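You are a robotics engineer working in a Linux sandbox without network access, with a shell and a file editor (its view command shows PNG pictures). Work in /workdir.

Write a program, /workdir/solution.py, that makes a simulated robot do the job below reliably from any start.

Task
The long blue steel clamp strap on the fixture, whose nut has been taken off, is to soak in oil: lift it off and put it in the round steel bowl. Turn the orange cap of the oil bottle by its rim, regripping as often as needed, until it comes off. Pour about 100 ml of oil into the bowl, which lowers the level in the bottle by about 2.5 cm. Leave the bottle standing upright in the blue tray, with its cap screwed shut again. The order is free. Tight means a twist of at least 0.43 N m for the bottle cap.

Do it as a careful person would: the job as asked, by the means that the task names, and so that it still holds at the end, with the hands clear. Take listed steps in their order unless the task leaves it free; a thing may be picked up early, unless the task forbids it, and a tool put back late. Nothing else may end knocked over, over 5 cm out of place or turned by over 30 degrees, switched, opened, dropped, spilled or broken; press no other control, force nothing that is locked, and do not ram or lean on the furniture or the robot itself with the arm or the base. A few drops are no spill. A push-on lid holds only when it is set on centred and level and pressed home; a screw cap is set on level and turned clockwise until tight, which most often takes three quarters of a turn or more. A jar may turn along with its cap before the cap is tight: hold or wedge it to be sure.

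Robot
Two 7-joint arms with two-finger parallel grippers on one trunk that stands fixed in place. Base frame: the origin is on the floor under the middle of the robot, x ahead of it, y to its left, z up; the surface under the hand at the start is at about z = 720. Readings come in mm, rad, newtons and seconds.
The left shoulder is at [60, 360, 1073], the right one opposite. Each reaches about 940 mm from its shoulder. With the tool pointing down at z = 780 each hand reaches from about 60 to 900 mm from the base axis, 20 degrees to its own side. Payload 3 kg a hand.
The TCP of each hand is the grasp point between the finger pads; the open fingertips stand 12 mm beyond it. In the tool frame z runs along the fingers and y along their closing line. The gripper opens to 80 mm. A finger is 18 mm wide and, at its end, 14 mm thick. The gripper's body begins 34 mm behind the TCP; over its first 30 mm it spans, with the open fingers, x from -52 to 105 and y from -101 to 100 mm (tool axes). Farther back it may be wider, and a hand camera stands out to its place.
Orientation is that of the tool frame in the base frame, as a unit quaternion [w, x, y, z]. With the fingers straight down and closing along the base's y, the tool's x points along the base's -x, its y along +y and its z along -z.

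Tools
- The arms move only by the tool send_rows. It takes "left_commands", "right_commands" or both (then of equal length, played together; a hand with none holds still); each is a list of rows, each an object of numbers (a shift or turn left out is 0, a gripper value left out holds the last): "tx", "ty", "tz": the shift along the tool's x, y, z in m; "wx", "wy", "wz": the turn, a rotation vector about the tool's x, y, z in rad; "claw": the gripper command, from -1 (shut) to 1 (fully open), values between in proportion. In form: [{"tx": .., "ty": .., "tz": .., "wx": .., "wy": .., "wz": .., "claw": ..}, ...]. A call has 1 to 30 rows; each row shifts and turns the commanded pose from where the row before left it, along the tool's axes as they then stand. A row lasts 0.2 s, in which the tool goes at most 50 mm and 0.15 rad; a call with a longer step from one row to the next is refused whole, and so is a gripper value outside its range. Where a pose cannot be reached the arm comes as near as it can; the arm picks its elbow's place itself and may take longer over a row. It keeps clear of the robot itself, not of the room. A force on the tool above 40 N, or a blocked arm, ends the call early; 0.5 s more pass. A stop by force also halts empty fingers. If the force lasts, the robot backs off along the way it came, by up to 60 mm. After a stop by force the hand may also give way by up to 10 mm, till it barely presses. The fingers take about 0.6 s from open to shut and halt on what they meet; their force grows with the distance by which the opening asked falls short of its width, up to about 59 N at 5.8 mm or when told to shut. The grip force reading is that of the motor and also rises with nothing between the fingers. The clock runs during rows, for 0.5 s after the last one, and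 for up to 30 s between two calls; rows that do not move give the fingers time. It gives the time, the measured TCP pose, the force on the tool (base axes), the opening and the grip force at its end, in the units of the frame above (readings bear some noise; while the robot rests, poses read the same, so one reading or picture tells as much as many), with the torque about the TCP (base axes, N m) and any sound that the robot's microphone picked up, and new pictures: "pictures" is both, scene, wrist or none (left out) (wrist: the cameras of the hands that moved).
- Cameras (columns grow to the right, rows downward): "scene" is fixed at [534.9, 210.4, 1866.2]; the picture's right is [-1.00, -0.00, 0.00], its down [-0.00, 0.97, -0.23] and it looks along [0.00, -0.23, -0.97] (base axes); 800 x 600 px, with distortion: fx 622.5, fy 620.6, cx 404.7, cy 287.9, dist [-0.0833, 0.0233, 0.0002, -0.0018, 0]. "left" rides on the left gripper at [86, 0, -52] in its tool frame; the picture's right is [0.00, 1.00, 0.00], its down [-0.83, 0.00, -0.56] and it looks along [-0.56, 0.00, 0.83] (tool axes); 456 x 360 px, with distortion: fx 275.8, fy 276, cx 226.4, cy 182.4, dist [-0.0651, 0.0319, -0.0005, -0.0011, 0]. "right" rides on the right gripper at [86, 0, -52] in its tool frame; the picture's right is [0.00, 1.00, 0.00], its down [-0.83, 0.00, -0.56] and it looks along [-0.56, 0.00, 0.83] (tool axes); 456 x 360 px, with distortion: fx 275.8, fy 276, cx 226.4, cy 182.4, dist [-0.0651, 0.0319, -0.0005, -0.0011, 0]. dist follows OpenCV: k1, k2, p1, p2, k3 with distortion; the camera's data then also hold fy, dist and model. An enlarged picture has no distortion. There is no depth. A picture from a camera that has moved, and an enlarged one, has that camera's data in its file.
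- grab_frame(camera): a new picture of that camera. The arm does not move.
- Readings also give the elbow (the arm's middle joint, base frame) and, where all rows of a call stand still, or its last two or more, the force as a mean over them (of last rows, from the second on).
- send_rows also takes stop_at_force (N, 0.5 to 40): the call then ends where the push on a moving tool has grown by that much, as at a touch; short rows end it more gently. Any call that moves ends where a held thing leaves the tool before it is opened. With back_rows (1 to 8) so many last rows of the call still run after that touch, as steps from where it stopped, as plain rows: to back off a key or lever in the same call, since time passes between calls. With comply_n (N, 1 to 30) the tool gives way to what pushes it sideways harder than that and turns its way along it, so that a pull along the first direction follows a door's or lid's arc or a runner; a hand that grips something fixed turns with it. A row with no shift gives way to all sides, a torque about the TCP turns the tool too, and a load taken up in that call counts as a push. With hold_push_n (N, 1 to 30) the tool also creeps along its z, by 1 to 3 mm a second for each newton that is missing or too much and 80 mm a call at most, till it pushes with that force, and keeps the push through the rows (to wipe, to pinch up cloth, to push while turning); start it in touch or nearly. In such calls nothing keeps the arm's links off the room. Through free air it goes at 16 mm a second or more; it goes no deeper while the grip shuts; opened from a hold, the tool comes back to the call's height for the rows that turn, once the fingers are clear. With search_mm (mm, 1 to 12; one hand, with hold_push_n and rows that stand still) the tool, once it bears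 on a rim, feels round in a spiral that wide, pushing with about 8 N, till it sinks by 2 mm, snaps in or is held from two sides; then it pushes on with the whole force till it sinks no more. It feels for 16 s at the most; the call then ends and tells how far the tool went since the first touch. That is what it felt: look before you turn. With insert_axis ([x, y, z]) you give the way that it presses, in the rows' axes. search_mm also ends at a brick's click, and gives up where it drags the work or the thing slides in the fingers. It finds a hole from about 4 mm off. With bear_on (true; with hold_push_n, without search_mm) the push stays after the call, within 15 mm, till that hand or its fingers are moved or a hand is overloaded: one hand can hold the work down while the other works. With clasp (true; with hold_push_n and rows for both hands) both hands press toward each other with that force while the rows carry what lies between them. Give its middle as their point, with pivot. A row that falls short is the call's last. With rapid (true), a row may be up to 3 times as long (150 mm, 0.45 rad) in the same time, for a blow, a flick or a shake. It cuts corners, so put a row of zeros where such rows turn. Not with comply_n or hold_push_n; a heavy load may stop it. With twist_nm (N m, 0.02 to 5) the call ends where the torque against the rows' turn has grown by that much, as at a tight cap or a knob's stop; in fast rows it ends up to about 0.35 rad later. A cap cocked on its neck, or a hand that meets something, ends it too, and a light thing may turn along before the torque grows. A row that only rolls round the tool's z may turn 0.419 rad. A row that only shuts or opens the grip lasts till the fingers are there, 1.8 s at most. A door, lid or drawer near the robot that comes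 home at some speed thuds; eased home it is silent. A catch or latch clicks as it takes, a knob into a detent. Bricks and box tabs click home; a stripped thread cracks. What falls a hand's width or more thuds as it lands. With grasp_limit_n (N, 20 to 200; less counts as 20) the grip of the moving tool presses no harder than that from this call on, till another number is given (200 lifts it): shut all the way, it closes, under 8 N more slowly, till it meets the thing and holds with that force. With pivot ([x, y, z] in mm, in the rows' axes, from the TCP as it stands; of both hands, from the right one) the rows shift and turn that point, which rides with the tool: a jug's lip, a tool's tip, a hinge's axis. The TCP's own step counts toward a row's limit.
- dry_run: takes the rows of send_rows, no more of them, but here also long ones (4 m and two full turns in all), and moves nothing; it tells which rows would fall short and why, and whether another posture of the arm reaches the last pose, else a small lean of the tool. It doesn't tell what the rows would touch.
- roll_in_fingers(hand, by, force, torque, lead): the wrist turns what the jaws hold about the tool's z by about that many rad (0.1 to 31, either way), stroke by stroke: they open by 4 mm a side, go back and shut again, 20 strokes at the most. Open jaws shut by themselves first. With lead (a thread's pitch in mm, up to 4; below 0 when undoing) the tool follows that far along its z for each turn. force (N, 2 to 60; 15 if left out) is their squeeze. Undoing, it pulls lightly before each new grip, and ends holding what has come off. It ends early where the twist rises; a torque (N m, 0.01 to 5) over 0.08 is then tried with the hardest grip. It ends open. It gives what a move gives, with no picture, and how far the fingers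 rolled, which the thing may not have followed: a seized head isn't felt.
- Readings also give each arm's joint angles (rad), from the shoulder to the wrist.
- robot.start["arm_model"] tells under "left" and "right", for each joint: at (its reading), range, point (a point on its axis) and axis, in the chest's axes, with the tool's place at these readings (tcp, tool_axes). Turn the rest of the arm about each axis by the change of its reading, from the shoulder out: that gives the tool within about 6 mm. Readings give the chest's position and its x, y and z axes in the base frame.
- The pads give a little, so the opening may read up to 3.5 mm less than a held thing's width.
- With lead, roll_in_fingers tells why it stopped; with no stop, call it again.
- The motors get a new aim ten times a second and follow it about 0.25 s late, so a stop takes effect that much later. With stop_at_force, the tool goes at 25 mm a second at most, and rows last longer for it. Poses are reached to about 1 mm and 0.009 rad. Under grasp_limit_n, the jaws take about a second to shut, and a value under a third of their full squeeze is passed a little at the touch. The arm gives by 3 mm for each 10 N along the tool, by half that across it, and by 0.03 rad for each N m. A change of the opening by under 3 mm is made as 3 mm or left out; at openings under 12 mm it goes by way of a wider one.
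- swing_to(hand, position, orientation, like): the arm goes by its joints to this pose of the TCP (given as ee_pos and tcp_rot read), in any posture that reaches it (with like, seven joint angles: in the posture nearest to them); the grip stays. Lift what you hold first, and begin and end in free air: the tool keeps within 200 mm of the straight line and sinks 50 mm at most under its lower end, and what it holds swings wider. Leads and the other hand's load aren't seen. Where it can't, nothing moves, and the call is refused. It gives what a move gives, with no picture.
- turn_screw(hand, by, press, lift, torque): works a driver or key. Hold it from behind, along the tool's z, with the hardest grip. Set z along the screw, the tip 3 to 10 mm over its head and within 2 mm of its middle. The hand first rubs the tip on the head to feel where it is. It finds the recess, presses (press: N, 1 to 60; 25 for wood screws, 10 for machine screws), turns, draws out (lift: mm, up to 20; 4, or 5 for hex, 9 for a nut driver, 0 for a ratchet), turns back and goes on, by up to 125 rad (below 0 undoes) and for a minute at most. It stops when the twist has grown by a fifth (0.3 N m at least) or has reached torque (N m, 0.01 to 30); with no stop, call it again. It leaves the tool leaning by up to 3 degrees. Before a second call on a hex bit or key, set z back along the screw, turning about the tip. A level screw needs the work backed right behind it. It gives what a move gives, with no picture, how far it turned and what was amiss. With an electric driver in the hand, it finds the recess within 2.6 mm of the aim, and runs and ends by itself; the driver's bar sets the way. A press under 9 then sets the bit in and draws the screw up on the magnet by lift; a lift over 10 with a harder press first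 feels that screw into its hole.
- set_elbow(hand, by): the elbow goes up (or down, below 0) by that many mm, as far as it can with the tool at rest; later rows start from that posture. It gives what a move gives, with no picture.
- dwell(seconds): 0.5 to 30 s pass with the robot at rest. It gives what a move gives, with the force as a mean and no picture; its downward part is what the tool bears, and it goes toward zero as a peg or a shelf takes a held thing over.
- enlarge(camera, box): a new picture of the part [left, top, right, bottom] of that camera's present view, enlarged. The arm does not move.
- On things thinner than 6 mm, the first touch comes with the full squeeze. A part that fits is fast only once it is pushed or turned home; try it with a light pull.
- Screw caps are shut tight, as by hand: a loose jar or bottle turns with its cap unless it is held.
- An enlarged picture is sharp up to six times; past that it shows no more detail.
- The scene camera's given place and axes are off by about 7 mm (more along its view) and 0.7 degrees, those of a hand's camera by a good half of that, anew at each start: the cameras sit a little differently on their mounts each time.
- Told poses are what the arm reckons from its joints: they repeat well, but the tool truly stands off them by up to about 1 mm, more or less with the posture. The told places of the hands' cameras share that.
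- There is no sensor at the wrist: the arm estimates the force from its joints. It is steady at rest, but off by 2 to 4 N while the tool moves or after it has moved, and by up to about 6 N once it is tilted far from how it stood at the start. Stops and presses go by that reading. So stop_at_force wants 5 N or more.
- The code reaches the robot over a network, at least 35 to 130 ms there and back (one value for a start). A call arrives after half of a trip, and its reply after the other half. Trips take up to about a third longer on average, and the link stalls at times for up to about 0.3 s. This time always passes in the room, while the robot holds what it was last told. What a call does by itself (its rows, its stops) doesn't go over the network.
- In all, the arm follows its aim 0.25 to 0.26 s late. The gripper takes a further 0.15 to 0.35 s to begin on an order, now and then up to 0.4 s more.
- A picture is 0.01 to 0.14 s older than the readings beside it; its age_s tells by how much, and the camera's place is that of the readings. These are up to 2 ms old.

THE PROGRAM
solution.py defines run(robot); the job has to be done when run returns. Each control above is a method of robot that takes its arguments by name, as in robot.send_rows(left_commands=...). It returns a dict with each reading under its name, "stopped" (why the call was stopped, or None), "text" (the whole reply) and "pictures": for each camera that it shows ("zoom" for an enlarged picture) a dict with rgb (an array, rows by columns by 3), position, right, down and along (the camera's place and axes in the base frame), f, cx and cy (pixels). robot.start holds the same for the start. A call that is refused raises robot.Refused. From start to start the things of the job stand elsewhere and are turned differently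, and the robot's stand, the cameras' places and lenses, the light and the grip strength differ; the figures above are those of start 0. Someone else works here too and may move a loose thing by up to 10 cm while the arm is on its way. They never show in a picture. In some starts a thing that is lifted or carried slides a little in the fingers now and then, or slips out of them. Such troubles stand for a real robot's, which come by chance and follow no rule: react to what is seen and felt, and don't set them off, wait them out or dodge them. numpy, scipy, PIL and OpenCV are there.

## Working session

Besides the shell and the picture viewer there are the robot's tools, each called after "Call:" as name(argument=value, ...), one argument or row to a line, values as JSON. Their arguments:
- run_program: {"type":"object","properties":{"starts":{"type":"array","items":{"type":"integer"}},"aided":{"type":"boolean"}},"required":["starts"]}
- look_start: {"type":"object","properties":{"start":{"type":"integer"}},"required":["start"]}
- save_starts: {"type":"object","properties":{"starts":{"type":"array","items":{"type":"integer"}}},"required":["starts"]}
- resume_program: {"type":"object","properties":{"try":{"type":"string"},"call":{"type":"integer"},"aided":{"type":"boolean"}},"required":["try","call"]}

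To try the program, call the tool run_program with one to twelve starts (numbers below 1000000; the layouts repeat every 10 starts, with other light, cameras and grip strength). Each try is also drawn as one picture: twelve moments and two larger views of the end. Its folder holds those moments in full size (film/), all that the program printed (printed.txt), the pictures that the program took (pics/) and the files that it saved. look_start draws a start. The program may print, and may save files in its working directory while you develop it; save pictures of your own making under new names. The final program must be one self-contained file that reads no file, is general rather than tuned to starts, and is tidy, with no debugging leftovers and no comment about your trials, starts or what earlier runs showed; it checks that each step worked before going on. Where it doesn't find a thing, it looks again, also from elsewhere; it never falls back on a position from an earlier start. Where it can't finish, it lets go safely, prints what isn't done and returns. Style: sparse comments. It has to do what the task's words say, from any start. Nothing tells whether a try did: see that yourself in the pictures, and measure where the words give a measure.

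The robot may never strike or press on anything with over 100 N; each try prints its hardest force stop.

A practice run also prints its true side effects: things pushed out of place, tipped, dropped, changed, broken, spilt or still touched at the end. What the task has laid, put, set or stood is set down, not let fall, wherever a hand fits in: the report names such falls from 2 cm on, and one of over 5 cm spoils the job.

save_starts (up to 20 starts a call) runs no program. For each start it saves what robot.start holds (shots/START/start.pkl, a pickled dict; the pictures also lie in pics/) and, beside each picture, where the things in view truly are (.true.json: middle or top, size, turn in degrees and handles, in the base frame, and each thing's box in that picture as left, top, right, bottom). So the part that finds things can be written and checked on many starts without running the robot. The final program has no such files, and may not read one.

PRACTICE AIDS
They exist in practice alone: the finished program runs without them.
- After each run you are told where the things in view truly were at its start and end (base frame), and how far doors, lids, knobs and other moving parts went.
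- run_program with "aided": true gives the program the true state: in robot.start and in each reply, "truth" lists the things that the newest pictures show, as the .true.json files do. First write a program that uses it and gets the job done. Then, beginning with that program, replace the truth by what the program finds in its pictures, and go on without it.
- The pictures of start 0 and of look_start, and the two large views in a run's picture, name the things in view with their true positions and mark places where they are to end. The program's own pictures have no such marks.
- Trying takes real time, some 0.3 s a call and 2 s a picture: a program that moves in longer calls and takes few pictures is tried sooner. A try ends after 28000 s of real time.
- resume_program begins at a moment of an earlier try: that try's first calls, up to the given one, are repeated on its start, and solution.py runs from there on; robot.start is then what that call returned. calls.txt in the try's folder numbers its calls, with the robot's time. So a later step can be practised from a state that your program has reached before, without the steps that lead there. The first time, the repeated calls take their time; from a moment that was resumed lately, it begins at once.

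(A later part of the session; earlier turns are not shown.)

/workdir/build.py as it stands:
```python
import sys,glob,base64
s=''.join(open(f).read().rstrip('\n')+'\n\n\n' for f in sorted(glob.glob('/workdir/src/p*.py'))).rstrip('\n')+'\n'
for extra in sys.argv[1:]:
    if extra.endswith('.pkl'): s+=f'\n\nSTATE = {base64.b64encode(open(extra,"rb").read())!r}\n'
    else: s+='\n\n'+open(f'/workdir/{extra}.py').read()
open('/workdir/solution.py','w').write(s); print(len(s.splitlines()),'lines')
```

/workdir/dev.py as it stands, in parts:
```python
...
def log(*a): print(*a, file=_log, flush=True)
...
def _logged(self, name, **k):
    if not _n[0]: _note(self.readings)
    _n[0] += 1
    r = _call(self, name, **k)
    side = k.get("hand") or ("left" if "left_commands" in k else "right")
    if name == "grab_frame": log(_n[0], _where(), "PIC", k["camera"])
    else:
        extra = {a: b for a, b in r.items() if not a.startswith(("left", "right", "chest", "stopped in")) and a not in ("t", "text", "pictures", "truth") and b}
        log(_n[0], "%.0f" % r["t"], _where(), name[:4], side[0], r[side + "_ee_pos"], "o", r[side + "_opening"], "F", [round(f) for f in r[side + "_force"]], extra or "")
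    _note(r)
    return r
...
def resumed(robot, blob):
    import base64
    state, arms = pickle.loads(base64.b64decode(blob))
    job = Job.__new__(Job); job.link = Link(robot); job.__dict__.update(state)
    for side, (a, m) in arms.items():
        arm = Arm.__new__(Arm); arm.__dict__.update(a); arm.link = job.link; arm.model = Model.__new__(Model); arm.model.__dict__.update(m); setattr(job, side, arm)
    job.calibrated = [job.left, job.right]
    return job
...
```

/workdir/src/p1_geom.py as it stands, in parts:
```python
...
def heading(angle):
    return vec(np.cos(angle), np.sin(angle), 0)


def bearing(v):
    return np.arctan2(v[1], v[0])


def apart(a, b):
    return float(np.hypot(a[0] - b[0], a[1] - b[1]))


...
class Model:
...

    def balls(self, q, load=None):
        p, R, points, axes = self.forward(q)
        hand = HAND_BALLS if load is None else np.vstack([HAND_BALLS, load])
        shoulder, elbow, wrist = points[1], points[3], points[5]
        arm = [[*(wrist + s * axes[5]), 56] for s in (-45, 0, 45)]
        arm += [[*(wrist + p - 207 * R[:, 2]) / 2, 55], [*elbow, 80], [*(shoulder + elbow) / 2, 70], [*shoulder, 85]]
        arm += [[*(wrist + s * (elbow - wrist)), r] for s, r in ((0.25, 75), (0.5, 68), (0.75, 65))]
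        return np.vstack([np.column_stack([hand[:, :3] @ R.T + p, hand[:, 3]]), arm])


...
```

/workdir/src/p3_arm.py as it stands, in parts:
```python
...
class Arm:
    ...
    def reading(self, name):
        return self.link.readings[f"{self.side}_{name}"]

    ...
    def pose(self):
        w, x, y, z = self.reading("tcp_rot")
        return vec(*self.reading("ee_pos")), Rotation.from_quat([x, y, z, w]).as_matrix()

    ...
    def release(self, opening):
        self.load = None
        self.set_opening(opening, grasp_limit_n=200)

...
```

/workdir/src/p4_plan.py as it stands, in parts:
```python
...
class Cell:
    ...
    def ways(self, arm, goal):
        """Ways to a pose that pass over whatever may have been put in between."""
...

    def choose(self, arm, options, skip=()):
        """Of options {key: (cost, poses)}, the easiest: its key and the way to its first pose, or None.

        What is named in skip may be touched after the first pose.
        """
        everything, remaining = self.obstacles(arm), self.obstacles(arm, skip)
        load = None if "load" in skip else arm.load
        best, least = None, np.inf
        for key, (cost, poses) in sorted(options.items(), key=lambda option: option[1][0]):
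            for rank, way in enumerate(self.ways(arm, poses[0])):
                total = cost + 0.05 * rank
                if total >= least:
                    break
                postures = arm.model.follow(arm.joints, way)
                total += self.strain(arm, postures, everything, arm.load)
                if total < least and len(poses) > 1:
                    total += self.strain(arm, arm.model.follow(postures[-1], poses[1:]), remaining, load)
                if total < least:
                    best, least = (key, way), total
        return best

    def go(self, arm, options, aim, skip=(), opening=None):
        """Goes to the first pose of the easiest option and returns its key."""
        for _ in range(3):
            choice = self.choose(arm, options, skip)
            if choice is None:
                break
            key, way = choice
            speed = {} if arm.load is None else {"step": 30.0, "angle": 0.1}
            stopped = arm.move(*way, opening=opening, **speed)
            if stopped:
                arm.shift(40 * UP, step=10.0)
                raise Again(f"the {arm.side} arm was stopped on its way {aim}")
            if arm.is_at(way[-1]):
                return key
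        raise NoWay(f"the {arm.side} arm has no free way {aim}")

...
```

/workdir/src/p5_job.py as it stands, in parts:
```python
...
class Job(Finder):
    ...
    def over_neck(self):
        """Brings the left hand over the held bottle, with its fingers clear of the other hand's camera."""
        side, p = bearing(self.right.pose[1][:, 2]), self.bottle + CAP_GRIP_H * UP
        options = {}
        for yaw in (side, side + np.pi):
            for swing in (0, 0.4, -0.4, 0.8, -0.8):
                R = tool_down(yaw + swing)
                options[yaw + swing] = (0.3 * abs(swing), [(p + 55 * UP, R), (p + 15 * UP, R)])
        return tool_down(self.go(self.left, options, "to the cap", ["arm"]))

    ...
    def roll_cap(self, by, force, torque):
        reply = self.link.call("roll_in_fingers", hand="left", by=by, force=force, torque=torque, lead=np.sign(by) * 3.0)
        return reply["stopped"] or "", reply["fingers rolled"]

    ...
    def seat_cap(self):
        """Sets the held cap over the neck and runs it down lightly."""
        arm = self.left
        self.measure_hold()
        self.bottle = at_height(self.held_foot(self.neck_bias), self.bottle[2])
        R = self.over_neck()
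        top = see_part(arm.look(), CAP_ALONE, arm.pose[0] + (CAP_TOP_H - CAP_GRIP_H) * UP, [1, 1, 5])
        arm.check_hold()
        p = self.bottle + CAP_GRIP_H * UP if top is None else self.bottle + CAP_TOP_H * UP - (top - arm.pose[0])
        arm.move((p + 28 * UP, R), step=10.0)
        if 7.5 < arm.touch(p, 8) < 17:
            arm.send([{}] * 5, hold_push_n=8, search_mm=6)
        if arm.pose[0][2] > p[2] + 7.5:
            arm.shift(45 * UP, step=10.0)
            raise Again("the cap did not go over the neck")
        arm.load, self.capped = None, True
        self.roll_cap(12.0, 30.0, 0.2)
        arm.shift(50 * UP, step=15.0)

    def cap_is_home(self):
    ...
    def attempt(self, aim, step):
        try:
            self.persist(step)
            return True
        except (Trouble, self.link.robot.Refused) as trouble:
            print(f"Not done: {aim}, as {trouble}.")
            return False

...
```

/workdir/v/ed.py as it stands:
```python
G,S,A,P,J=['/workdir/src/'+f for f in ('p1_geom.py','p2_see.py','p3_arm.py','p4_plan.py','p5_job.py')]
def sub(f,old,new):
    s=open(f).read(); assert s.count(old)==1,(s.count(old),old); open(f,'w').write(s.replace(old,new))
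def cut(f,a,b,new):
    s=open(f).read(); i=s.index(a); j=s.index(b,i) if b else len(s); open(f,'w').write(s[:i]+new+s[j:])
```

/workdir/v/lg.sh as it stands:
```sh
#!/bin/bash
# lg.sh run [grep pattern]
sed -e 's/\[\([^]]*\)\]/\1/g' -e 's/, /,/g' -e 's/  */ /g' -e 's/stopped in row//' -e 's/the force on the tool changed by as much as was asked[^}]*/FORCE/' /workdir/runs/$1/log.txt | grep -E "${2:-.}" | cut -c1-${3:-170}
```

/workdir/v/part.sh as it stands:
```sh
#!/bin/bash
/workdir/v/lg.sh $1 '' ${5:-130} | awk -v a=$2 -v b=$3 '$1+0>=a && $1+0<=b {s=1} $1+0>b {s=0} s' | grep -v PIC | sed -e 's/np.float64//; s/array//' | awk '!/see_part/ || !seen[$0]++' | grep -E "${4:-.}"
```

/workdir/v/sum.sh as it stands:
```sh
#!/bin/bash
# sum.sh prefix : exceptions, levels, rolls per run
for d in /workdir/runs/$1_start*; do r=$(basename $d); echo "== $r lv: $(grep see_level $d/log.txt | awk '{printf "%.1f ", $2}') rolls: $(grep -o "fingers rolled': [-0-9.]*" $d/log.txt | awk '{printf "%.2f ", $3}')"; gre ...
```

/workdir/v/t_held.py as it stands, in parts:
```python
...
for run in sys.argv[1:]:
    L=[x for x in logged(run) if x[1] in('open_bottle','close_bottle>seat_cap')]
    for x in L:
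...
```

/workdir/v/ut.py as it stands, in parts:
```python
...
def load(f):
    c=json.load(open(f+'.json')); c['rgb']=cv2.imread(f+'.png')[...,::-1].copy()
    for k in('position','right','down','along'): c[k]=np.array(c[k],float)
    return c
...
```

Call:
run_program(
  starts=[1000,1001,1002,1003,1004,1005,1006,1007,1008,1009],
)

```text
start 1000: the program ran to its end; ended at 313 s after 129 calls; force stops 0; side effects: none; picture: runs/018_start1000/film.png
truly, at the start (base frame, mm): long stop strap middle [839.0, 120.0, 950.0], turned -79.0 degrees; rinse bowl middle [426.0, 147.0, 760.0], turned 173.0 degrees; way oil bottle middle [404.0, -33.0, 814.0], turned 90.0 degrees; nut tray top [340.0, -175.0, 724.0], turned -34.0 degrees; bottle cap middle [404.0, -33.0, 903.0], turned 90.0 degrees; front left clamp stud middle [845.0, 88.0, 948.0], turned -79.0 degrees
truly, at the end (base frame, mm): long stop strap middle [423.0, 151.0, 734.0], turned 140.0 degrees; rinse bowl middle [425.0, 148.0, 760.0], turned 173.0 degrees; way oil bottle middle [342.0, -180.0, 818.0], turned 90.0 degrees; nut tray top [340.0, -175.0, 724.0], turned -34.0 degrees

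start 1001: the program ran to its end; ended at 358 s after 131 calls; force stops 0; side effects: none; picture: runs/018_start1001/film.png
truly, at the start (base frame, mm): long stop strap middle [839.0, 120.0, 950.0], turned -79.0 degrees; rinse bowl middle [302.0, 174.0, 760.0], turned 22.0 degrees; way oil bottle middle [308.0, -84.0, 814.0], turned 53.0 degrees; nut tray top [304.0, -245.0, 724.0], turned -86.0 degrees; bottle cap middle [308.0, -84.0, 903.0], turned 53.0 degrees
truly, at the end (base frame, mm): rinse bowl middle [301.0, 174.0, 760.0], turned 22.0 degrees; way oil bottle middle [300.0, -248.0, 818.0], turned -158.0 degrees; nut tray top [304.0, -245.0, 724.0], turned -86.0 degrees; bottle cap middle [300.0, -248.0, 907.0], turned 112.0 degrees

start 1002: the program ran to its end; ended at 323 s after 128 calls; force stops 0; side effects: none; picture: runs/018_start1002/film.png
truly, at the start (base frame, mm): long stop strap middle [939.0, 270.0, 950.0], turned -79.0 degrees; rinse bowl middle [482.0, 356.0, 760.0], turned 121.0 degrees; way oil bottle middle [421.0, 41.0, 814.0], turned -163.0 degrees; nut tray top [394.0, -267.0, 724.0], turned 155.0 degrees; bottle cap middle [421.0, 41.0, 903.0], turned -163.0 degrees; chip brush middle [673.0, -20.0, 728.0], turned -98.0 degrees
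truly, at the end (base frame, mm): rinse bowl middle [482.0, 356.0, 760.0], turned 121.0 degrees; way oil bottle middle [395.0, -275.0, 818.0], turned 169.0 degrees; nut tray top [394.0, -267.0, 724.0], turned 155.0 degrees; bottle cap middle [395.0, -275.0, 907.0], turned 71.0 degrees

start 1003: the program ran to its end; ended at 338 s after 139 calls; force stops 0; side effects: none; picture: runs/018_start1003/film.png
truly, at the start (base frame, mm): long stop strap middle [839.0, 20.0, 950.0], turned -79.0 degrees; rinse bowl middle [311.0, 8.0, 760.0], turned 173.0 degrees; way oil bottle middle [366.0, -226.0, 814.0], turned 68.0 degrees; nut tray top [361.0, -627.0, 724.0], turned 176.0 degrees; bottle cap middle [366.0, -226.0, 903.0], turned 68.0 degrees; front left clamp stud middle [845.0, -12.0, 948.0], turned -79.0 degrees
truly, at the end (base frame, mm): long stop strap middle [308.0, 8.0, 734.0], turned 160.0 degrees; rinse bowl middle [311.0, 8.0, 760.0], turned 173.0 degrees; way oil bottle middle [355.0, -637.0, 818.0], turned 78.0 degrees; nut tray top [361.0, -627.0, 724.0], turned 176.0 degrees; bottle cap middle [355.0, -637.0, 907.0], turned -23.0 degrees; hardware tray middle [361.0, -627.0, 735.0], turned 176.0 degrees

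start 1004: the program ran to its end; ended at 360 s after 139 calls; force stops 0; side effects: none; picture: runs/018_start1004/film.png
truly, at the start (base frame, mm): long stop strap middle [839.0, 120.0, 950.0], turned -79.0 degrees; rinse bowl middle [461.0, 163.0, 760.0], turned 71.0 degrees; way oil bottle middle [253.0, 98.0, 814.0], turned -133.0 degrees; nut tray top [411.0, -406.0, 724.0], turned 108.0 degrees; chip brush middle [557.0, -170.0, 728.0], turned -98.0 degrees
truly, at the end (base frame, mm): rinse bowl middle [461.0, 163.0, 760.0], turned 71.0 degrees; way oil bottle middle [413.0, -408.0, 818.0], turned -147.0 degrees; nut tray top [411.0, -406.0, 724.0], turned 108.0 degrees; bottle cap middle [413.0, -408.0, 907.0], turned -57.0 degrees

start 1005: the program ran to its end; ended at 311 s after 128 calls; force stops 0; side effects: none; picture: runs/018_start1005/film.png
truly, at the start (base frame, mm): long stop strap middle [839.0, 20.0, 950.0], turned -79.0 degrees; rinse bowl middle [388.0, 211.0, 760.0], turned 25.0 degrees; way oil bottle middle [346.0, -95.0, 814.0], turned 155.0 degrees; nut tray top [407.0, -336.0, 724.0], turned 22.0 degrees; front left clamp stud middle [845.0, -12.0, 948.0], turned -79.0 degrees; bottle cap middle [346.0, -95.0, 903.0], turned 155.0 degrees; ball-nose milling tool middle [675.0, 54.0, 750.0], turned 8.0 degrees
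truly, at the end (base frame, mm): rinse bowl middle [388.0, 211.0, 760.0], turned 25.0 degrees; way oil bottle middle [408.0, -339.0, 818.0], turned 138.0 degrees; nut tray top [407.0, -336.0, 724.0], turned 22.0 degrees; bottle cap middle [408.0, -339.0, 907.0], turned 48.0 degrees; aluminium test block middle [580.0, 420.0, 740.0], turned -85.0 degrees

start 1006: the program ran to its end; ended at 472 s after 158 calls; force stops 0; side effects: none; picture: runs/018_start1006/film.png
truly, at the start (base frame, mm): long stop strap middle [839.0, 70.0, 950.0], turned -79.0 degrees; rinse bowl middle [343.0, 35.0, 760.0], turned -146.0 degrees; way oil bottle middle [299.0, -250.0, 814.0], turned 143.0 degrees; nut tray top [287.0, -673.0, 724.0], turned 154.0 degrees; bottle cap middle [299.0, -250.0, 903.0], turned 143.0 degrees; aluminium test block middle [580.0, 470.0, 740.0], turned -85.0 degrees
truly, at the end (base frame, mm): long stop strap middle [342.0, 38.0, 734.0], turned 120.0 degrees; rinse bowl middle [343.0, 35.0, 760.0], turned -146.0 degrees; way oil bottle middle [287.0, -672.0, 818.0], turned 135.0 degrees; nut tray top [287.0, -673.0, 724.0], turned 154.0 degrees; bottle cap middle [287.0, -672.0, 907.0], turned 86.0 degrees; hardware tray middle [287.0, -673.0, 735.0], turned 154.0 degrees

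start 1007: the program ran to its end; ended at 322 s after 131 calls; force stops 0; side effects: none; picture: runs/018_start1007/film.png
truly, at the start (base frame, mm): long stop strap middle [839.0, 20.0, 950.0], turned -79.0 degrees; rinse bowl middle [382.0, 255.0, 760.0], turned -148.0 degrees; way oil bottle middle [457.0, -127.0, 814.0], turned -11.0 degrees; nut tray top [396.0, -382.0, 724.0], turned 157.0 degrees; bottle cap middle [457.0, -127.0, 903.0], turned -11.0 degrees; front left clamp stud middle [845.0, -12.0, 948.0], turned -79.0 degrees; ball-nose milling tool middle [675.0, 54.0, 750.0], turned 8.0 degrees
truly, at the end (base frame, mm): rinse bowl middle [382.0, 255.0, 760.0], turned -148.0 degrees; way oil bottle middle [392.0, -381.0, 818.0], turned -15.0 degrees; nut tray top [396.0, -382.0, 724.0], turned 157.0 degrees; bottle cap middle [392.0, -381.0, 907.0], turned 31.0 degrees

start 1008: the program ran to its end; ended at 342 s after 130 calls; force stops 0; side effects: none; picture: runs/018_start1008/film.png
truly, at the start (base frame, mm): long stop strap middle [839.0, 70.0, 950.0], turned -79.0 degrees; rinse bowl middle [307.0, 270.0, 760.0], turned -19.0 degrees; way oil bottle middle [249.0, -17.0, 814.0], turned -162.0 degrees; nut tray top [280.0, -254.0, 724.0], turned 179.0 degrees; front left clamp stud middle [845.0, 38.0, 948.0], turned -79.0 degrees
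truly, at the end (base frame, mm): long stop strap middle [307.0, 269.0, 734.0], turned -160.0 degrees; rinse bowl middle [307.0, 270.0, 760.0], turned -19.0 degrees; way oil bottle middle [281.0, -258.0, 818.0], turned -177.0 degrees; nut tray top [280.0, -254.0, 724.0], turned 179.0 degrees; bottle cap middle [281.0, -258.0, 907.0], turned 80.0 degrees

start 1009: the program ran to its end; ended at 319 s after 130 calls; force stops 0; side effects: none; picture: runs/018_start1009/film.png
truly, at the start (base frame, mm): long stop strap middle [839.0, 120.0, 950.0], turned -79.0 degrees; rinse bowl middle [322.0, 109.0, 760.0], turned 170.0 degrees; way oil bottle middle [321.0, -121.0, 814.0], turned 31.0 degrees; nut tray top [351.0, -352.0, 724.0], turned -140.0 degrees; front left clamp stud middle [845.0, 88.0, 948.0], turned -79.0 degrees; ball-nose milling tool middle [675.0, 154.0, 750.0], turned 8.0 degrees; second left flange nut middle [1083.0, 135.0, 971.0], turned -79.0 degrees; long stop strap middle [1078.0, 164.0, 951.0], turned -79.0 degrees; bottle cap middle [321.0, -121.0, 903.0], turned 31.0 degrees; front right flange nut middle [942.0, -403.0, 971.0], turned -79.0 degrees
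truly, at the end (base frame, mm): rinse bowl middle [321.0, 109.0, 760.0], turned 170.0 degrees; way oil bottle middle [351.0, -350.0, 818.0], turned 2.0 degrees; nut tray top [351.0, -352.0, 724.0], turned -140.0 degrees; bottle cap middle [351.0, -350.0, 907.0], turned -98.0 degrees
```

```bash
cd /workdir; cp -r src src_018; v/sum.sh 018; v/lg.sh 018_start1006 'tip -?1|see_level|see_held_ring.* 10..\.' 150 | grep -v '^[0-9]'
```

```text
== 018_start1000 lv: 90.2 90.2 73.0 73.0 64.1 64.2  rolls: -5.41 4.19 0.02 
== 018_start1001 lv: 75.2 75.2 56.7 56.7 50.1 50.1  rolls: -7.16 4.08 0.02 
== 018_start1002 lv: 73.4 73.3 57.4 57.4 47.7 47.7  rolls: -5.41 4.01 0.02 
== 018_start1003 lv: 80.6 80.6 63.5 63.6 55.8 55.8  rolls: -5.93 4.38 0.04 
      1 !! 25 Slipped the left hand lost what it held
== 018_start1004 lv: 93.8 93.8 75.2 75.1 70.7 70.7 67.3 67.5  rolls: -6.46 4.15 0.02 
== 018_start1005 lv: 94.3 94.2 75.7 75.6 69.3 69.2  rolls: -5.76 4.19 0.02 
== 018_start1006 lv: 97.9 97.9 82.1 82.1 74.0 74.0  rolls: -5.06 -3.14 -7.87 4.08 0.04 
      1 !! 111 Again the cap did not come off
      1 !! 121 Again the cap's thread did not take
== 018_start1007 lv: 99.3 99.3 81.4 81.4 75.0 75.0  rolls: -6.11 4.22 0.02 
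== 018_start1008 lv: 72.7 72.6 57.0 57.1 46.1 46.1  rolls: -7.68 3.60 0.19 
== 018_start1009 lv: 88.7 88.7 70.5 70.5 64.2 64.2  rolls: -4.89 4.08 0.02 
 see_held_ring 431.4 65.7 1031.9
 see_level 97.89646042412265
 see_held_ring 431.4 65.7 1031.8
 see_level 97.9089076997286
 tip -1.0,379.611,70.0 foot -97.5 0.6 7.8 back 41
 see_held_ring 430.7 66.3 1032.2
 see_level 82.07419770319716
 see_held_ring 430.7 66.3 1032.2
 see_level 82.09270493100107
 tip -1.0,316.334,36.723 foot -97.3 -0.7 8.3 back 48
 see_held_ring 431.6 66.5 1032.3
 see_level 73.95890794193767
 see_held_ring 431.6 66.5 1032.3
 see_level 74.02782565998463
 see_held_ring 431.6 66.5 1032.3
```

View /workdir/runs/018_start1006/film.png

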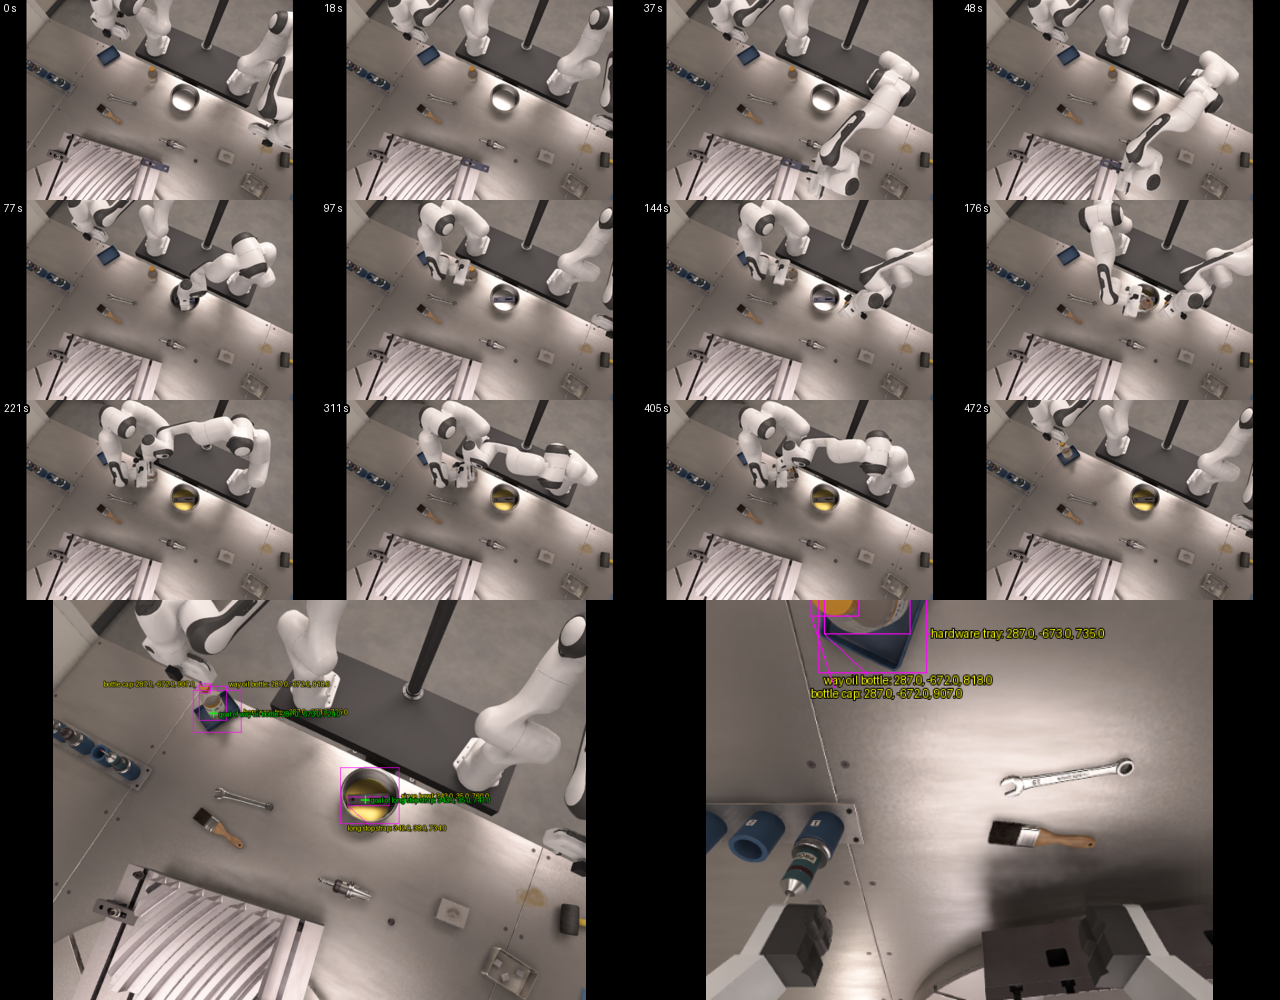

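```bash
cd /workdir && v/part.sh 018_start1006 82 136 . 250 | sed -e 's/close_bottle>//'; v/part.sh 018_start1003 20 34 . 150
```

```text
 see_held_ring 431.6 66.5 1032.3
 see_level 73.95890794193767
 see_held_ring 431.6 66.5 1032.3
 see_level 74.02782565998463
 see_held_ring 431.6 66.5 1032.3
85 206 rest_bottle>hover_bottle>go send r 302.3,-257.3,916.8 o 70.9 F 0,-3,-1 
 see_held_ring 298.4 -250.5 989.8
87 208 rest_bottle>stand_bottle send r 302.5,-257.4,862.1 o 70.9 F 0,-3,-1 
88 211 rest_bottle>stand_bottle send r 303.6,-256.8,818.1 o 70.9 F 0,-3,-2 {'stopped': " 14 (right hand): FORCE}
 see_held_ring 300.2 -249.7 891. 
90 212 rest_bottle>stand_bottle send r 303.5,-256.9,818.1 o 80.0 F -1,-4,1 
 see_held_ring 297.8 -253.3 890.8
92 213 rest_bottle>grip_bottle send r 300.3,-257.4,818.3 o 80.0 F 0,-4,1 
93 215 rest_bottle>grip_bottle send r 300.1,-257.6,818.5 o 71.4 F 0,-4,1 
 see_held_ring 298.6 -253.1 891.1
95 221 seat_cap>over_neck>go send l 297.5,-252.9,962.5 o 34.4 F 1,0,0 
 see_part 297. -252.3 966.1
97 223 seat_cap send l 299.5,-253.4,935.0 o 34.4 F 1,-2,1 
98 224 seat_cap send l 299.3,-253.8,921.1 o 34.4 F 1,-1,2 {'stopped': " 6 (left hand): FORCE}
99 226 seat_cap send l 299.3,-254.3,920.9 o 34.4 F 0,-1,3 {'stopped': " 4 (left hand): FORCE}
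100 233 seat_cap send l 297.0,-252.4,911.3 o 34.4 F 1,-1,2 {'stopped': ' 5 (left hand): it sank and bears again,or is held from two sides; the commanded pose is now the measured one','the left tool went since the first touch': -2.3,1.8,-
101 235 seat_cap>roll_cap roll l 297.0,-252.4,911.3 o 34.6 F 1,-1,2 {'stopped': 'the arm has no room for the strokes'}
102 236 seat_cap send l 296.9,-252.5,961.4 o 34.4 F 1,-1,0 
 see_held_ring 297.9 -253.9 890.9
 see_cap_gap 9.400000000000006
104 238 unscrew>grip_cap send l 296.9,-252.4,961.6 o 52.4 F 1,-1,0 
105 239 unscrew>grip_cap>over_neck>go send l 298.3,-252.8,962.8 o 52.4 F 0,0,0 
 see_cap 296.2 -251.1 912.6
107 240 unscrew>grip_cap send l 296.1,-250.9,936.9 o 52.4 F 1,0,0 
108 242 unscrew>grip_cap send l 296.7,-250.9,907.7 o 52.4 F 0,0,1 
109 311 unscrew>roll_cap roll l 295.9,-251.2,909.0 o 52.6 F 1,-1,0 {'fingers rolled': -3.142,'strokes': 6}
110 312 unscrew send l 295.9,-251.2,909.0 o 52.6 F 1,-1,0 
111 314 unscrew send l 296.4,-251.4,964.5 o 52.6 F 2,-1,0 
!! 111 Again the cap did not come off
 see_held_ring 296.9 -252.3 890.4
 see_cap_gap 7.800000000000004
113 315 unscrew>grip_cap>over_neck>go send l 296.4,-251.8,962.6 o 52.6 F 0,0,0 
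 see_cap 295.2 -250.2 912.7
115 316 unscrew>grip_cap send l 294.9,-250.1,937.1 o 52.6 F 0,-1,1 
116 318 unscrew>grip_cap send l 294.5,-249.7,907.9 o 52.6 F 0,-1,1 
117 356 unscrew>roll_cap roll l 294.7,-250.4,920.1 o 34.8 F 1,0,0 {'stopped': 'it has come off its thread and is still held','fingers rolled': -7.871,'strokes': 5}
118 357 unscrew send l 294.7,-250.4,920.0 o 34.8 F 1,0,0 
119 359 unscrew send l 294.6,-250.5,931.5 o 34.8 F 0,-2,1 
120 361 unscrew send l 294.9,-251.1,976.8 o 34.8 F 2,0,0 
 see_held_ring 296.6 -252. 891.2
!! 121 Again the cap's thread did not take
 see_held_ring 296.6 -252. 891.1
123 367 seat_cap>over_neck>go send l 295.5,-250.6,961.9 o 34.8 F 1,-1,0 
 see_part 296. -251. 964.2
125 368 seat_cap send l 294.2,-249.3,936.5 o 34.8 F 1,0,1 
126 370 seat_cap send l 294.7,-250.4,922.2 o 34.8 F 1,-1,1 {'stopped': " 8 (left hand): FORCE}
127 372 seat_cap send l 294.6,-250.5,922.1 o 34.8 F 1,0,2 {'stopped': " 4 (left hand): FORCE}
128 378 seat_cap send l 296.2,-252.4,912.6 o 34.8 F 1,0,3 {'stopped': ' 5 (left hand): it sank and bears again,or is held from two sides; the commanded pose is now the measured one','the left tool went since the first touch': 1.7,-2.1,-9
129 405 seat_cap>roll_cap roll l 296.5,-252.0,909.4 o 53.8 F 0,-1,1 {'stopped': 'the twist at the wrist rose to the torque asked for','fingers rolled': 4.084,'strokes': 4}
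130 406 seat_cap send l 296.7,-251.3,960.0 o 53.8 F 1,-1,1 
 see_held_ring 296.6 -252.9 890.5
 see_cap_gap 4.800000000000002
132 410 grip_cap>over_neck>go send l 294.8,-250.2,962.7 o 53.8 F 0,-2,0 
 see_cap 297.1 -253.1 911.3
134 411 grip_cap send l 296.6,-253.0,937.4 o 53.8 F 0,-1,1 
135 413 grip_cap send l 297.6,-253.4,908.2 o 53.8 F 0,-1,1 
136 427 roll_cap roll l 297.8,-253.4,908.2 o 53.4 F 0,0,0 {'stopped': 'the twist at the wrist rose to the torque asked for','fingers rolled': 0.035,'strokes': 2}
 see_strap 838.2 18.6 949.7 -79.1
21 39 soak_strap>lift_strap send l 829.2,66.9,997.2 o 80.0 F 2,-2,1 
22 42 soak_strap>lift_strap send l 833.8,44.1,959.3 o 80.0 F 2,0,-1 
23 43 soak_strap>lift_strap send l 833.7,43.8,959.3 o 80.0 F 2,0,-1 
24 44 soak_strap>lift_strap send l 833.1,44.0,958.6 o 37.8 F 1,0,0 
25 46 soak_strap>lift_strap send l 833.2,43.3,988.4 o 0.0 F 2,-2,0 {'stopped': ' 7 (left hand): the held thing left the tool; the commanded pose is no
!! 25 Slipped the left hand lost what it held
26 47 after_slip send l 833.3,43.0,988.7 o 80.0 F 2,-2,0 
27 50 after_slip dwel r 372.0,-575.8,1148.1 o 80.0 F 1,0,-1 
28 52 after_slip send l 825.2,84.7,1056.5 o 80.0 F 2,-2,0 
29 53 after_slip send l 825.1,85.1,1115.8 o 80.0 F 2,-3,-1 
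30 58 soak_strap>park>go send l 373.5,574.9,1148.9 o 80.0 F 0,-4,1 
 see_strap 836. 19.8 950. -77.6
32 62 soak_strap>lift_strap>go send l 816.5,100.1,1076.7 o 80.0 F 2,-1,0 
 see_strap 837.5 18.7 949.5 -77.8
34 64 soak_strap>lift_strap send l 827.8,67.6,998.2 o 80.0 F 1,-2,1 
```

```bash
cd /workdir && ls runs/018_start1006; sed -n 98,103p runs/018_start1006/calls.txt | cut -c1-300; grep -h "roll " runs/01[5-8]_*/log.txt | grep -o "fingers rolled': [-0-9.]*, 'strokes': [0-9]*" | awk '{gsub(",","",$3); r=$3<0?-$3:$3; if (r>1) printf "%.1f/%d ", $3,$5}'; python3 - <<'E'
import pickle,numpy as np
np.set_printoptions(precision=2,suppress=True,linewidth=200)
s=pickle.load(open('/workdir/shots/6/start.pkl','rb'))
print(np.array(s['arm_model']['left']['range']).T)
E
```

```text
calls.txt
film
film.png
log.txt
pics
printed.txt
solution.py
state_0_survey.pkl
state_139_empty_left_hand.pkl
state_139_put_away.pkl
state_157_empty_right_hand.pkl
state_157_lambda.pkl
state_18_soak_strap.pkl
state_39_empty_left_hand.pkl
state_39_open_bottle.pkl
state_57_pour.pkl
state_83_close_bottle.pkl
98 224.5 s send_rows
99 225.9 s send_rows
100 232.7 s send_rows
101 234.8 s roll_in_fingers
102 236.4 s send_rows
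103 236.4 s grab_frame
-5.6/3 4.2/4 -6.1/3 4.6/3 -4.9/3 4.3/4 -5.4/3 4.6/4 -7.7/3 4.4/4 -5.8/3 4.3/4 -5.9/3 4.6/3 -6.5/3 4.6/3 -5.2/3 4.3/4 -5.9/3 4.5/4 -6.1/3 4.2/3 -4.9/3 4.3/4 -4.9/3 -5.6/3 4.3/4 -7.7/3 4.0/4 -4.9/3 4.2/4 -6.3/3 4.3/4 -7.7/3 4.0/4 -5.8/3 4.3/4 -5.8/3 4.3/4 -5.6/3 4.3/4 -5.6/3 4.3/4 -5.6/3 4.3/4 -5.6/3 4.3/4 -5.6/3 4.3/4 -5.6/3 4.3/4 -5.6/3 4.3/4 -5.6/3 -5.8/3 4.2/4 -6.5/3 4.2/3 -5.4/3 4.2/4 -7.2/3 4.1/4 -5.4/3 4.0/4 -5.9/3 4.4/4 -6.5/3 4.2/3 -5.8/3 4.2/4 -5.1/3 -3.1/6 -7.9/5 4.1/4 -6.1/3 4.2/3 -7.7/3 3.6/3 -4.9/3 4.1/4 [[-2.86 -1.73 -2.86  0.1  -2.86 -0.58 -3.65]
 [ 2.86  1.73  2.86  3.04  2.86  3.12  2.08]]
```

```bash
cd /workdir && cat > e1.py <<'E'
def run(robot):
    job = resumed(robot, STATE)
    np.set_printoptions(precision=2)
    for a in (job.left, job.right): print(a.side, a.joints, a.pose[0], np.degrees(bearing(-a.pose[1][:, 0])), np.degrees(bearing(a.pose[1][:, 2])), a.reading("elbow"))
    for s in (1, -1):
        r = robot.dry_run(left_commands=[{"wz": s * 0.14}] * 25)
        print(s, r["text"][:700])
E
python3 build.py dev runs/018_start1006/state_83_close_bottle.pkl e1
```

```text
1540 lines
```

Call:
resume_program(
  try="018_start1006",
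  call=100,
  aided=true,
)

```text
start 1006: the program ran to its end; ended at 233 s after 2 calls; force stops 0; side effects: way oil is still touched; way oil/cap is still touched; picture: runs/019_start1006/film.png
truly, at the start (base frame, mm): long stop strap middle [839.0, 70.0, 950.0], turned -79.0 degrees; rinse bowl middle [343.0, 35.0, 760.0], turned -146.0 degrees; way oil bottle middle [299.0, -250.0, 814.0], turned 143.0 degrees; nut tray top [287.0, -673.0, 724.0], turned 154.0 degrees; bottle cap middle [299.0, -250.0, 903.0], turned 143.0 degrees; aluminium test block middle [580.0, 470.0, 740.0], turned -85.0 degrees
truly, at the end (base frame, mm): long stop strap middle [342.0, 38.0, 734.0], turned 120.0 degrees; rinse bowl middle [343.0, 35.0, 760.0], turned -146.0 degrees; way oil bottle middle [297.0, -253.0, 814.0], turned 161.0 degrees; bottle cap middle [297.0, -252.0, 907.0], turned 145.0 degrees; spanner middle [560.0, -380.0, 725.0], turned -78.0 degrees; hardware tray middle [287.0, -673.0, 735.0], turned 154.0 degrees; chip brush middle [700.0, -400.0, 728.0], turned -98.0 degrees
left [ 1.29  0.51 -0.1   1.78  0.07  0.86 -3.03] [ 296.8 -252.5  911.3] 120.15423389331326 150.07751301180335 [129.9, 144.9, 1308.1]
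right [-0.34  0.62  0.09  2.48  0.78  1.57  0.07] [ 300.  -257.8  818.2] 93.93513786374 120.49133166349104 [298.1, -435.0, 1283.2]
1 left hand would fall short: row 10, 11, 12, 13, 14, 15, 16, 17, 18, 19, 20, 21, 22, 23, 24, 25 (row 10: joint 7 at its end (1 is at the shoulder); short by 0.0 mm and 0.087 rad; another posture of the arm reaches the last pose)
-1 every row is in reach
```

```bash
cd /workdir && python3 - <<'E'
import sys; sys.path.insert(0,'v')
from ed import *
sub(P,"def choose(self, arm, options, skip=()):","def choose(self, arm, options, skip=(), rolling=False):")
sub(P,"What is named in skip may be touched after the first pose.","What is named in skip may be touched after the first pose. For rolling, the wrist needs room both ways.")
sub(P,"""                if total < least and len(poses) > 1:
""","""                if total < least and rolling:
                    total += max(0, 2.2 - arm.model.roll_room(postures[-1]))
                if total < least and len(poses) > 1:
""")
sub(P,"def go(self, arm, options, aim, skip=(), opening=None):","def go(self, arm, options, aim, skip=(), opening=None, rolling=False):")
sub(P,"self.choose(arm, options, skip)","self.choose(arm, options, skip, rolling)")
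sub(G,"""    def balls(self, q""","""    def roll_room(self, q):
        return min(q[6] - self.low[6], self.high[6] - q[6])

    def balls(self, q""")
sub(J,'''"to the cap", ["arm"]))''','''"to the cap", ["arm"], rolling=True))''')
sub(J,"""        self.roll_cap(12.0, 30.0, 0.2)
""","""        self.roll_cap(12.0, 30.0, 0.2)
        arm.release(52)
""")
s=open('dev.py').read().replace('''extra or "")''','''extra or "", "q7 %.2f" % r["left_joint angles"][6] if name[:4] == "roll" else "")'''); open('dev.py','w').write(s)
E
cat > e1.py <<'E'
def run(robot):
    job = resumed(robot, STATE)
    job.held_back, job.reseats_left = 41.0, 3
    job.attempt("close", job.close_bottle)
E
python3 build.py dev runs/018_start1006/state_83_close_bottle.pkl e1
```

```text
1543 lines
```

Call:
resume_program(
  try="018_start1006",
  call=83,
  aided=true,
)

```text
start 1006: the program ran to its end; ended at 284 s after 27 calls; force stops 0; side effects: way oil is still touched; picture: runs/020_start1006/film.png
truly, at the start (base frame, mm): long stop strap middle [839.0, 70.0, 950.0], turned -79.0 degrees; rinse bowl middle [343.0, 35.0, 760.0], turned -146.0 degrees; way oil bottle middle [299.0, -250.0, 814.0], turned 143.0 degrees; nut tray top [287.0, -673.0, 724.0], turned 154.0 degrees; bottle cap middle [299.0, -250.0, 903.0], turned 143.0 degrees; aluminium test block middle [580.0, 470.0, 740.0], turned -85.0 degrees
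truly, at the end (base frame, mm): long stop strap middle [342.0, 38.0, 734.0], turned 120.0 degrees; rinse bowl middle [343.0, 35.0, 760.0], turned -146.0 degrees; way oil bottle middle [297.0, -253.0, 814.0], turned 162.0 degrees; nut tray top [287.0, -673.0, 724.0], turned 154.0 degrees; bottle cap middle [297.0, -253.0, 904.0], turned 34.0 degrees; spanner middle [560.0, -380.0, 725.0], turned -78.0 degrees; hardware tray middle [287.0, -673.0, 735.0], turned 154.0 degrees; chip brush middle [700.0, -400.0, 728.0], turned -98.0 degrees
```

```bash
cd /workdir; v/part.sh 020_start1006 1 30 . 280 | sed -e 's/close_bottle>//' -e 's/the commanded pose is now the measured one//'
```

```text
 see_held_ring 431.5 66.5 1032.4
2 206 rest_bottle>hover_bottle>go send r 302.1,-257.5,917.3 o 70.9 F 0,-3,-1 
 TRUE bottle 298,-250,913 163.0 1
 see_held_ring 298.1 -250.6 990.5
4 208 rest_bottle>stand_bottle send r 303.1,-256.9,861.9 o 70.9 F 0,-3,-1 
 TRUE bottle 299,-250,858 163.0 1
 TRUE tray 287,-673,735 154.0 0
5 211 rest_bottle>stand_bottle send r 303.3,-257.1,817.9 o 70.9 F 0,-3,-1 {'stopped': " 14 (right hand): FORCE} 
 TRUE bottle 299,-250,814 163.0 1
 see_held_ring 299.5 -250.2 891.2
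7 212 rest_bottle>stand_bottle send r 303.2,-257.2,817.9 o 80.0 F -1,-4,1 
 TRUE bottle 296,-253,814 161.0 0
 see_held_ring 297.6 -254. 890.9
9 213 rest_bottle>grip_bottle send r 299.5,-258.5,817.9 o 80.0 F 0,-3,1 
10 215 rest_bottle>grip_bottle send r 299.3,-258.6,818.0 o 71.4 F 0,-4,1 
 see_held_ring 297.5 -254.5 891. 
12 220 seat_cap>over_neck>go send l 296.8,-254.4,962.1 o 34.4 F 2,-1,1 
 TRUE cap 297,-254,958 -58.0 1
 see_part 297.5 -255.5 965.8
14 221 seat_cap send l 297.0,-253.5,935.5 o 34.4 F 0,-1,1 
 TRUE cap 297,-254,931 -58.0 1
15 224 seat_cap send l 296.6,-253.2,911.3 o 34.4 F 1,1,6 
 TRUE cap 297,-253,907 -58.0 0
16 260 seat_cap>roll_cap roll l 297.0,-252.3,908.2 o 52.6 F 0,-1,1 {'stopped': 'the twist at the wrist rose to the torque asked for','fingers rolled': 4.014,'strokes': 4} q7 -0.37
 TRUE cap 297,-253,904 45.0 0
17 261 seat_cap send l 297.0,-252.3,908.1 o 52.6 F 0,-1,1 
18 262 seat_cap send l 297.2,-252.3,958.2 o 52.6 F 0,0,0 
 see_held_ring 297.8 -253.7 890.7
 see_cap_gap 4.800000000000002
20 264 grip_cap>over_neck>go send l 297.2,-254.6,962.3 o 52.6 F 1,0,0 
 see_cap 297.2 -253.2 911.4
22 265 grip_cap send l 296.9,-253.2,937.3 o 52.6 F 1,0,1 
23 268 grip_cap send l 296.6,-252.8,908.6 o 52.6 F 0,-1,0 
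24 281 roll_cap roll l 296.8,-252.5,908.9 o 52.2 F 1,0,0 {'stopped': 'the twist at the wrist rose to the torque asked for','fingers rolled': 0.017,'strokes': 2} q7 -0.47
25 282 close_bottle send l 296.8,-252.5,908.9 o 52.2 F 1,0,0 
26 284 close_bottle send l 297.1,-252.3,963.6 o 52.2 F 1,-1,1 
 see_held_ring 297.7 -253.7 890.7
 see_cap_gap 4.800000000000002
```

```bash
cd /workdir && cat > e2.py <<'E'
import random
_seen = set()
def _fool(job, name, tag):
    if tag in _seen: return
    _seen.add(tag)
    radius = {"bottle": 40, "bowl": 106, "tray": 75}
    for _ in range(200):
        d = random.uniform(70, 100) * heading(random.uniform(0, 6.28))
        new = getattr(job, name).copy(); new[:3] += d
        if 240 < new[0] < 500 and all(apart(new, getattr(job, o)) > radius[name] + radius[o] + 5 for o in radius if o != name):
            setattr(job, name, new); log("!! FOOLED", tag, name, d); return
def _before(method, name):
    f = getattr(Job, method)
    def g(self, *a, **k):
        _fool(self, name, method); return f(self, *a, **k)
    g.__name__ = method
    setattr(Job, method, g)
for _m, _t in (("calibrate", "bottle"), ("lower_strap", "bowl"), ("open_bottle", "bottle"), ("to_bowl", "bowl"), ("put_away", "tray")): _before(_m, _t)
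E
python3 build.py dev e2
```

```text
1554 lines
```

Call:
run_program(
  starts=[50,51,53,54,56,58],
  aided=true,
)

```text
start 50: the program ran to its end; ended at 396 s after 171 calls; force stops 0; side effects: none; picture: runs/021_start50/film.png
truly, at the start (base frame, mm): long stop strap middle [839.0, 120.0, 950.0], turned -79.0 degrees; rinse bowl middle [426.0, 147.0, 760.0], turned 173.0 degrees; way oil bottle middle [404.0, -33.0, 814.0], turned 90.0 degrees; nut tray top [340.0, -175.0, 724.0], turned -34.0 degrees; bottle cap middle [404.0, -33.0, 903.0], turned 90.0 degrees; front left clamp stud middle [845.0, 88.0, 948.0], turned -79.0 degrees; tyre mould segment middle [1019.0, -132.0, 1006.0], turned -79.0 degrees; front right clamp stud middle [942.0, -403.0, 956.0], turned -79.0 degrees
truly, at the end (base frame, mm): long stop strap middle [839.0, 120.0, 950.0], turned -79.0 degrees; rinse bowl middle [426.0, 147.0, 760.0], turned 173.0 degrees; way oil bottle middle [339.0, -176.0, 818.0], turned 110.0 degrees; nut tray top [340.0, -175.0, 724.0], turned -34.0 degrees
Not done: laying the strap in the bowl, as the strap was not seen from close by.

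start 51: the program ran to its end; ended at 390 s after 152 calls; force stops 0; side effects: none; picture: runs/021_start51/film.png
truly, at the start (base frame, mm): long stop strap middle [839.0, 120.0, 950.0], turned -79.0 degrees; rinse bowl middle [302.0, 174.0, 760.0], turned 22.0 degrees; way oil bottle middle [308.0, -84.0, 814.0], turned 53.0 degrees; nut tray top [304.0, -245.0, 724.0], turned -86.0 degrees; bottle cap middle [308.0, -84.0, 903.0], turned 53.0 degrees
truly, at the end (base frame, mm): long stop strap middle [301.0, 173.0, 734.0], turned 160.0 degrees; rinse bowl middle [303.0, 174.0, 760.0], turned 22.0 degrees; way oil bottle middle [304.0, -251.0, 818.0], turned 39.0 degrees; nut tray top [304.0, -245.0, 724.0], turned -86.0 degrees; bottle cap middle [304.0, -251.0, 908.0], turned -48.0 degrees

start 53: the program ran to its end; ended at 385 s after 150 calls; force stops 0; side effects: none; picture: runs/021_start53/film.png
truly, at the start (base frame, mm): long stop strap middle [839.0, 20.0, 950.0], turned -79.0 degrees; rinse bowl middle [311.0, 8.0, 760.0], turned 173.0 degrees; way oil bottle middle [366.0, -226.0, 814.0], turned 68.0 degrees; nut tray top [361.0, -627.0, 724.0], turned 176.0 degrees; front left clamp stud middle [845.0, -12.0, 948.0], turned -79.0 degrees; bottle cap middle [366.0, -226.0, 903.0], turned 68.0 degrees
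truly, at the end (base frame, mm): long stop strap middle [312.0, 7.0, 734.0], turned 0.0 degrees; rinse bowl middle [311.0, 8.0, 760.0], turned 173.0 degrees; way oil bottle middle [360.0, -633.0, 818.0], turned 69.0 degrees; nut tray top [361.0, -627.0, 724.0], turned 176.0 degrees; bottle cap middle [360.0, -633.0, 907.0], turned 21.0 degrees; hardware tray middle [361.0, -627.0, 735.0], turned 176.0 degrees

start 54: the program ran to its end; ended at 434 s after 178 calls; force stops 0; side effects: none; picture: runs/021_start54/film.png
truly, at the start (base frame, mm): long stop strap middle [839.0, 120.0, 950.0], turned -79.0 degrees; rinse bowl middle [461.0, 163.0, 760.0], turned 71.0 degrees; way oil bottle middle [253.0, 98.0, 814.0], turned -133.0 degrees; nut tray top [411.0, -406.0, 724.0], turned 108.0 degrees; front right flange nut middle [942.0, -403.0, 971.0], turned -79.0 degrees; front right clamp stud middle [942.0, -403.0, 956.0], turned -79.0 degrees; tyre mould segment middle [1019.0, -132.0, 1006.0], turned -79.0 degrees; front left clamp stud middle [845.0, 88.0, 948.0], turned -79.0 degrees; bottle cap middle [253.0, 98.0, 903.0], turned -133.0 degrees
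truly, at the end (base frame, mm): rinse bowl middle [461.0, 163.0, 760.0], turned 71.0 degrees; way oil bottle middle [412.0, -411.0, 818.0], turned -122.0 degrees; nut tray top [411.0, -406.0, 724.0], turned 108.0 degrees; bottle cap middle [412.0, -411.0, 907.0], turned 119.0 degrees

start 56: the program ran to its end; ended at 407 s after 160 calls; force stops 0; side effects: none; picture: runs/021_start56/film.png
truly, at the start (base frame, mm): long stop strap middle [839.0, 70.0, 950.0], turned -79.0 degrees; rinse bowl middle [343.0, 35.0, 760.0], turned -146.0 degrees; way oil bottle middle [299.0, -250.0, 814.0], turned 143.0 degrees; nut tray top [287.0, -673.0, 724.0], turned 154.0 degrees; bottle cap middle [299.0, -250.0, 903.0], turned 143.0 degrees
truly, at the end (base frame, mm): rinse bowl middle [343.0, 35.0, 760.0], turned -146.0 degrees; way oil bottle middle [287.0, -674.0, 818.0], turned 114.0 degrees; nut tray top [287.0, -673.0, 724.0], turned 154.0 degrees; bottle cap middle [287.0, -674.0, 907.0], turned -180.0 degrees; hardware tray middle [287.0, -673.0, 735.0], turned 154.0 degrees

start 58: the program ran to its end; ended at 369 s after 152 calls; force stops 0; side effects: none; picture: runs/021_start58/film.png
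truly, at the start (base frame, mm): long stop strap middle [839.0, 70.0, 950.0], turned -79.0 degrees; rinse bowl middle [307.0, 270.0, 760.0], turned -19.0 degrees; way oil bottle middle [249.0, -17.0, 814.0], turned -162.0 degrees; nut tray top [280.0, -254.0, 724.0], turned 179.0 degrees; aluminium test block middle [580.0, 470.0, 740.0], turned -85.0 degrees; front left clamp stud middle [845.0, 38.0, 948.0], turned -79.0 degrees; front left flange nut middle [700.0, 300.0, 729.0], turned -90.0 degrees
truly, at the end (base frame, mm): long stop strap middle [307.0, 271.0, 734.0], turned 120.0 degrees; rinse bowl middle [307.0, 270.0, 760.0], turned -19.0 degrees; way oil bottle middle [280.0, -257.0, 818.0], turned -165.0 degrees; nut tray top [280.0, -254.0, 724.0], turned 179.0 degrees; bottle cap middle [280.0, -257.0, 907.0], turned 108.0 degrees
```

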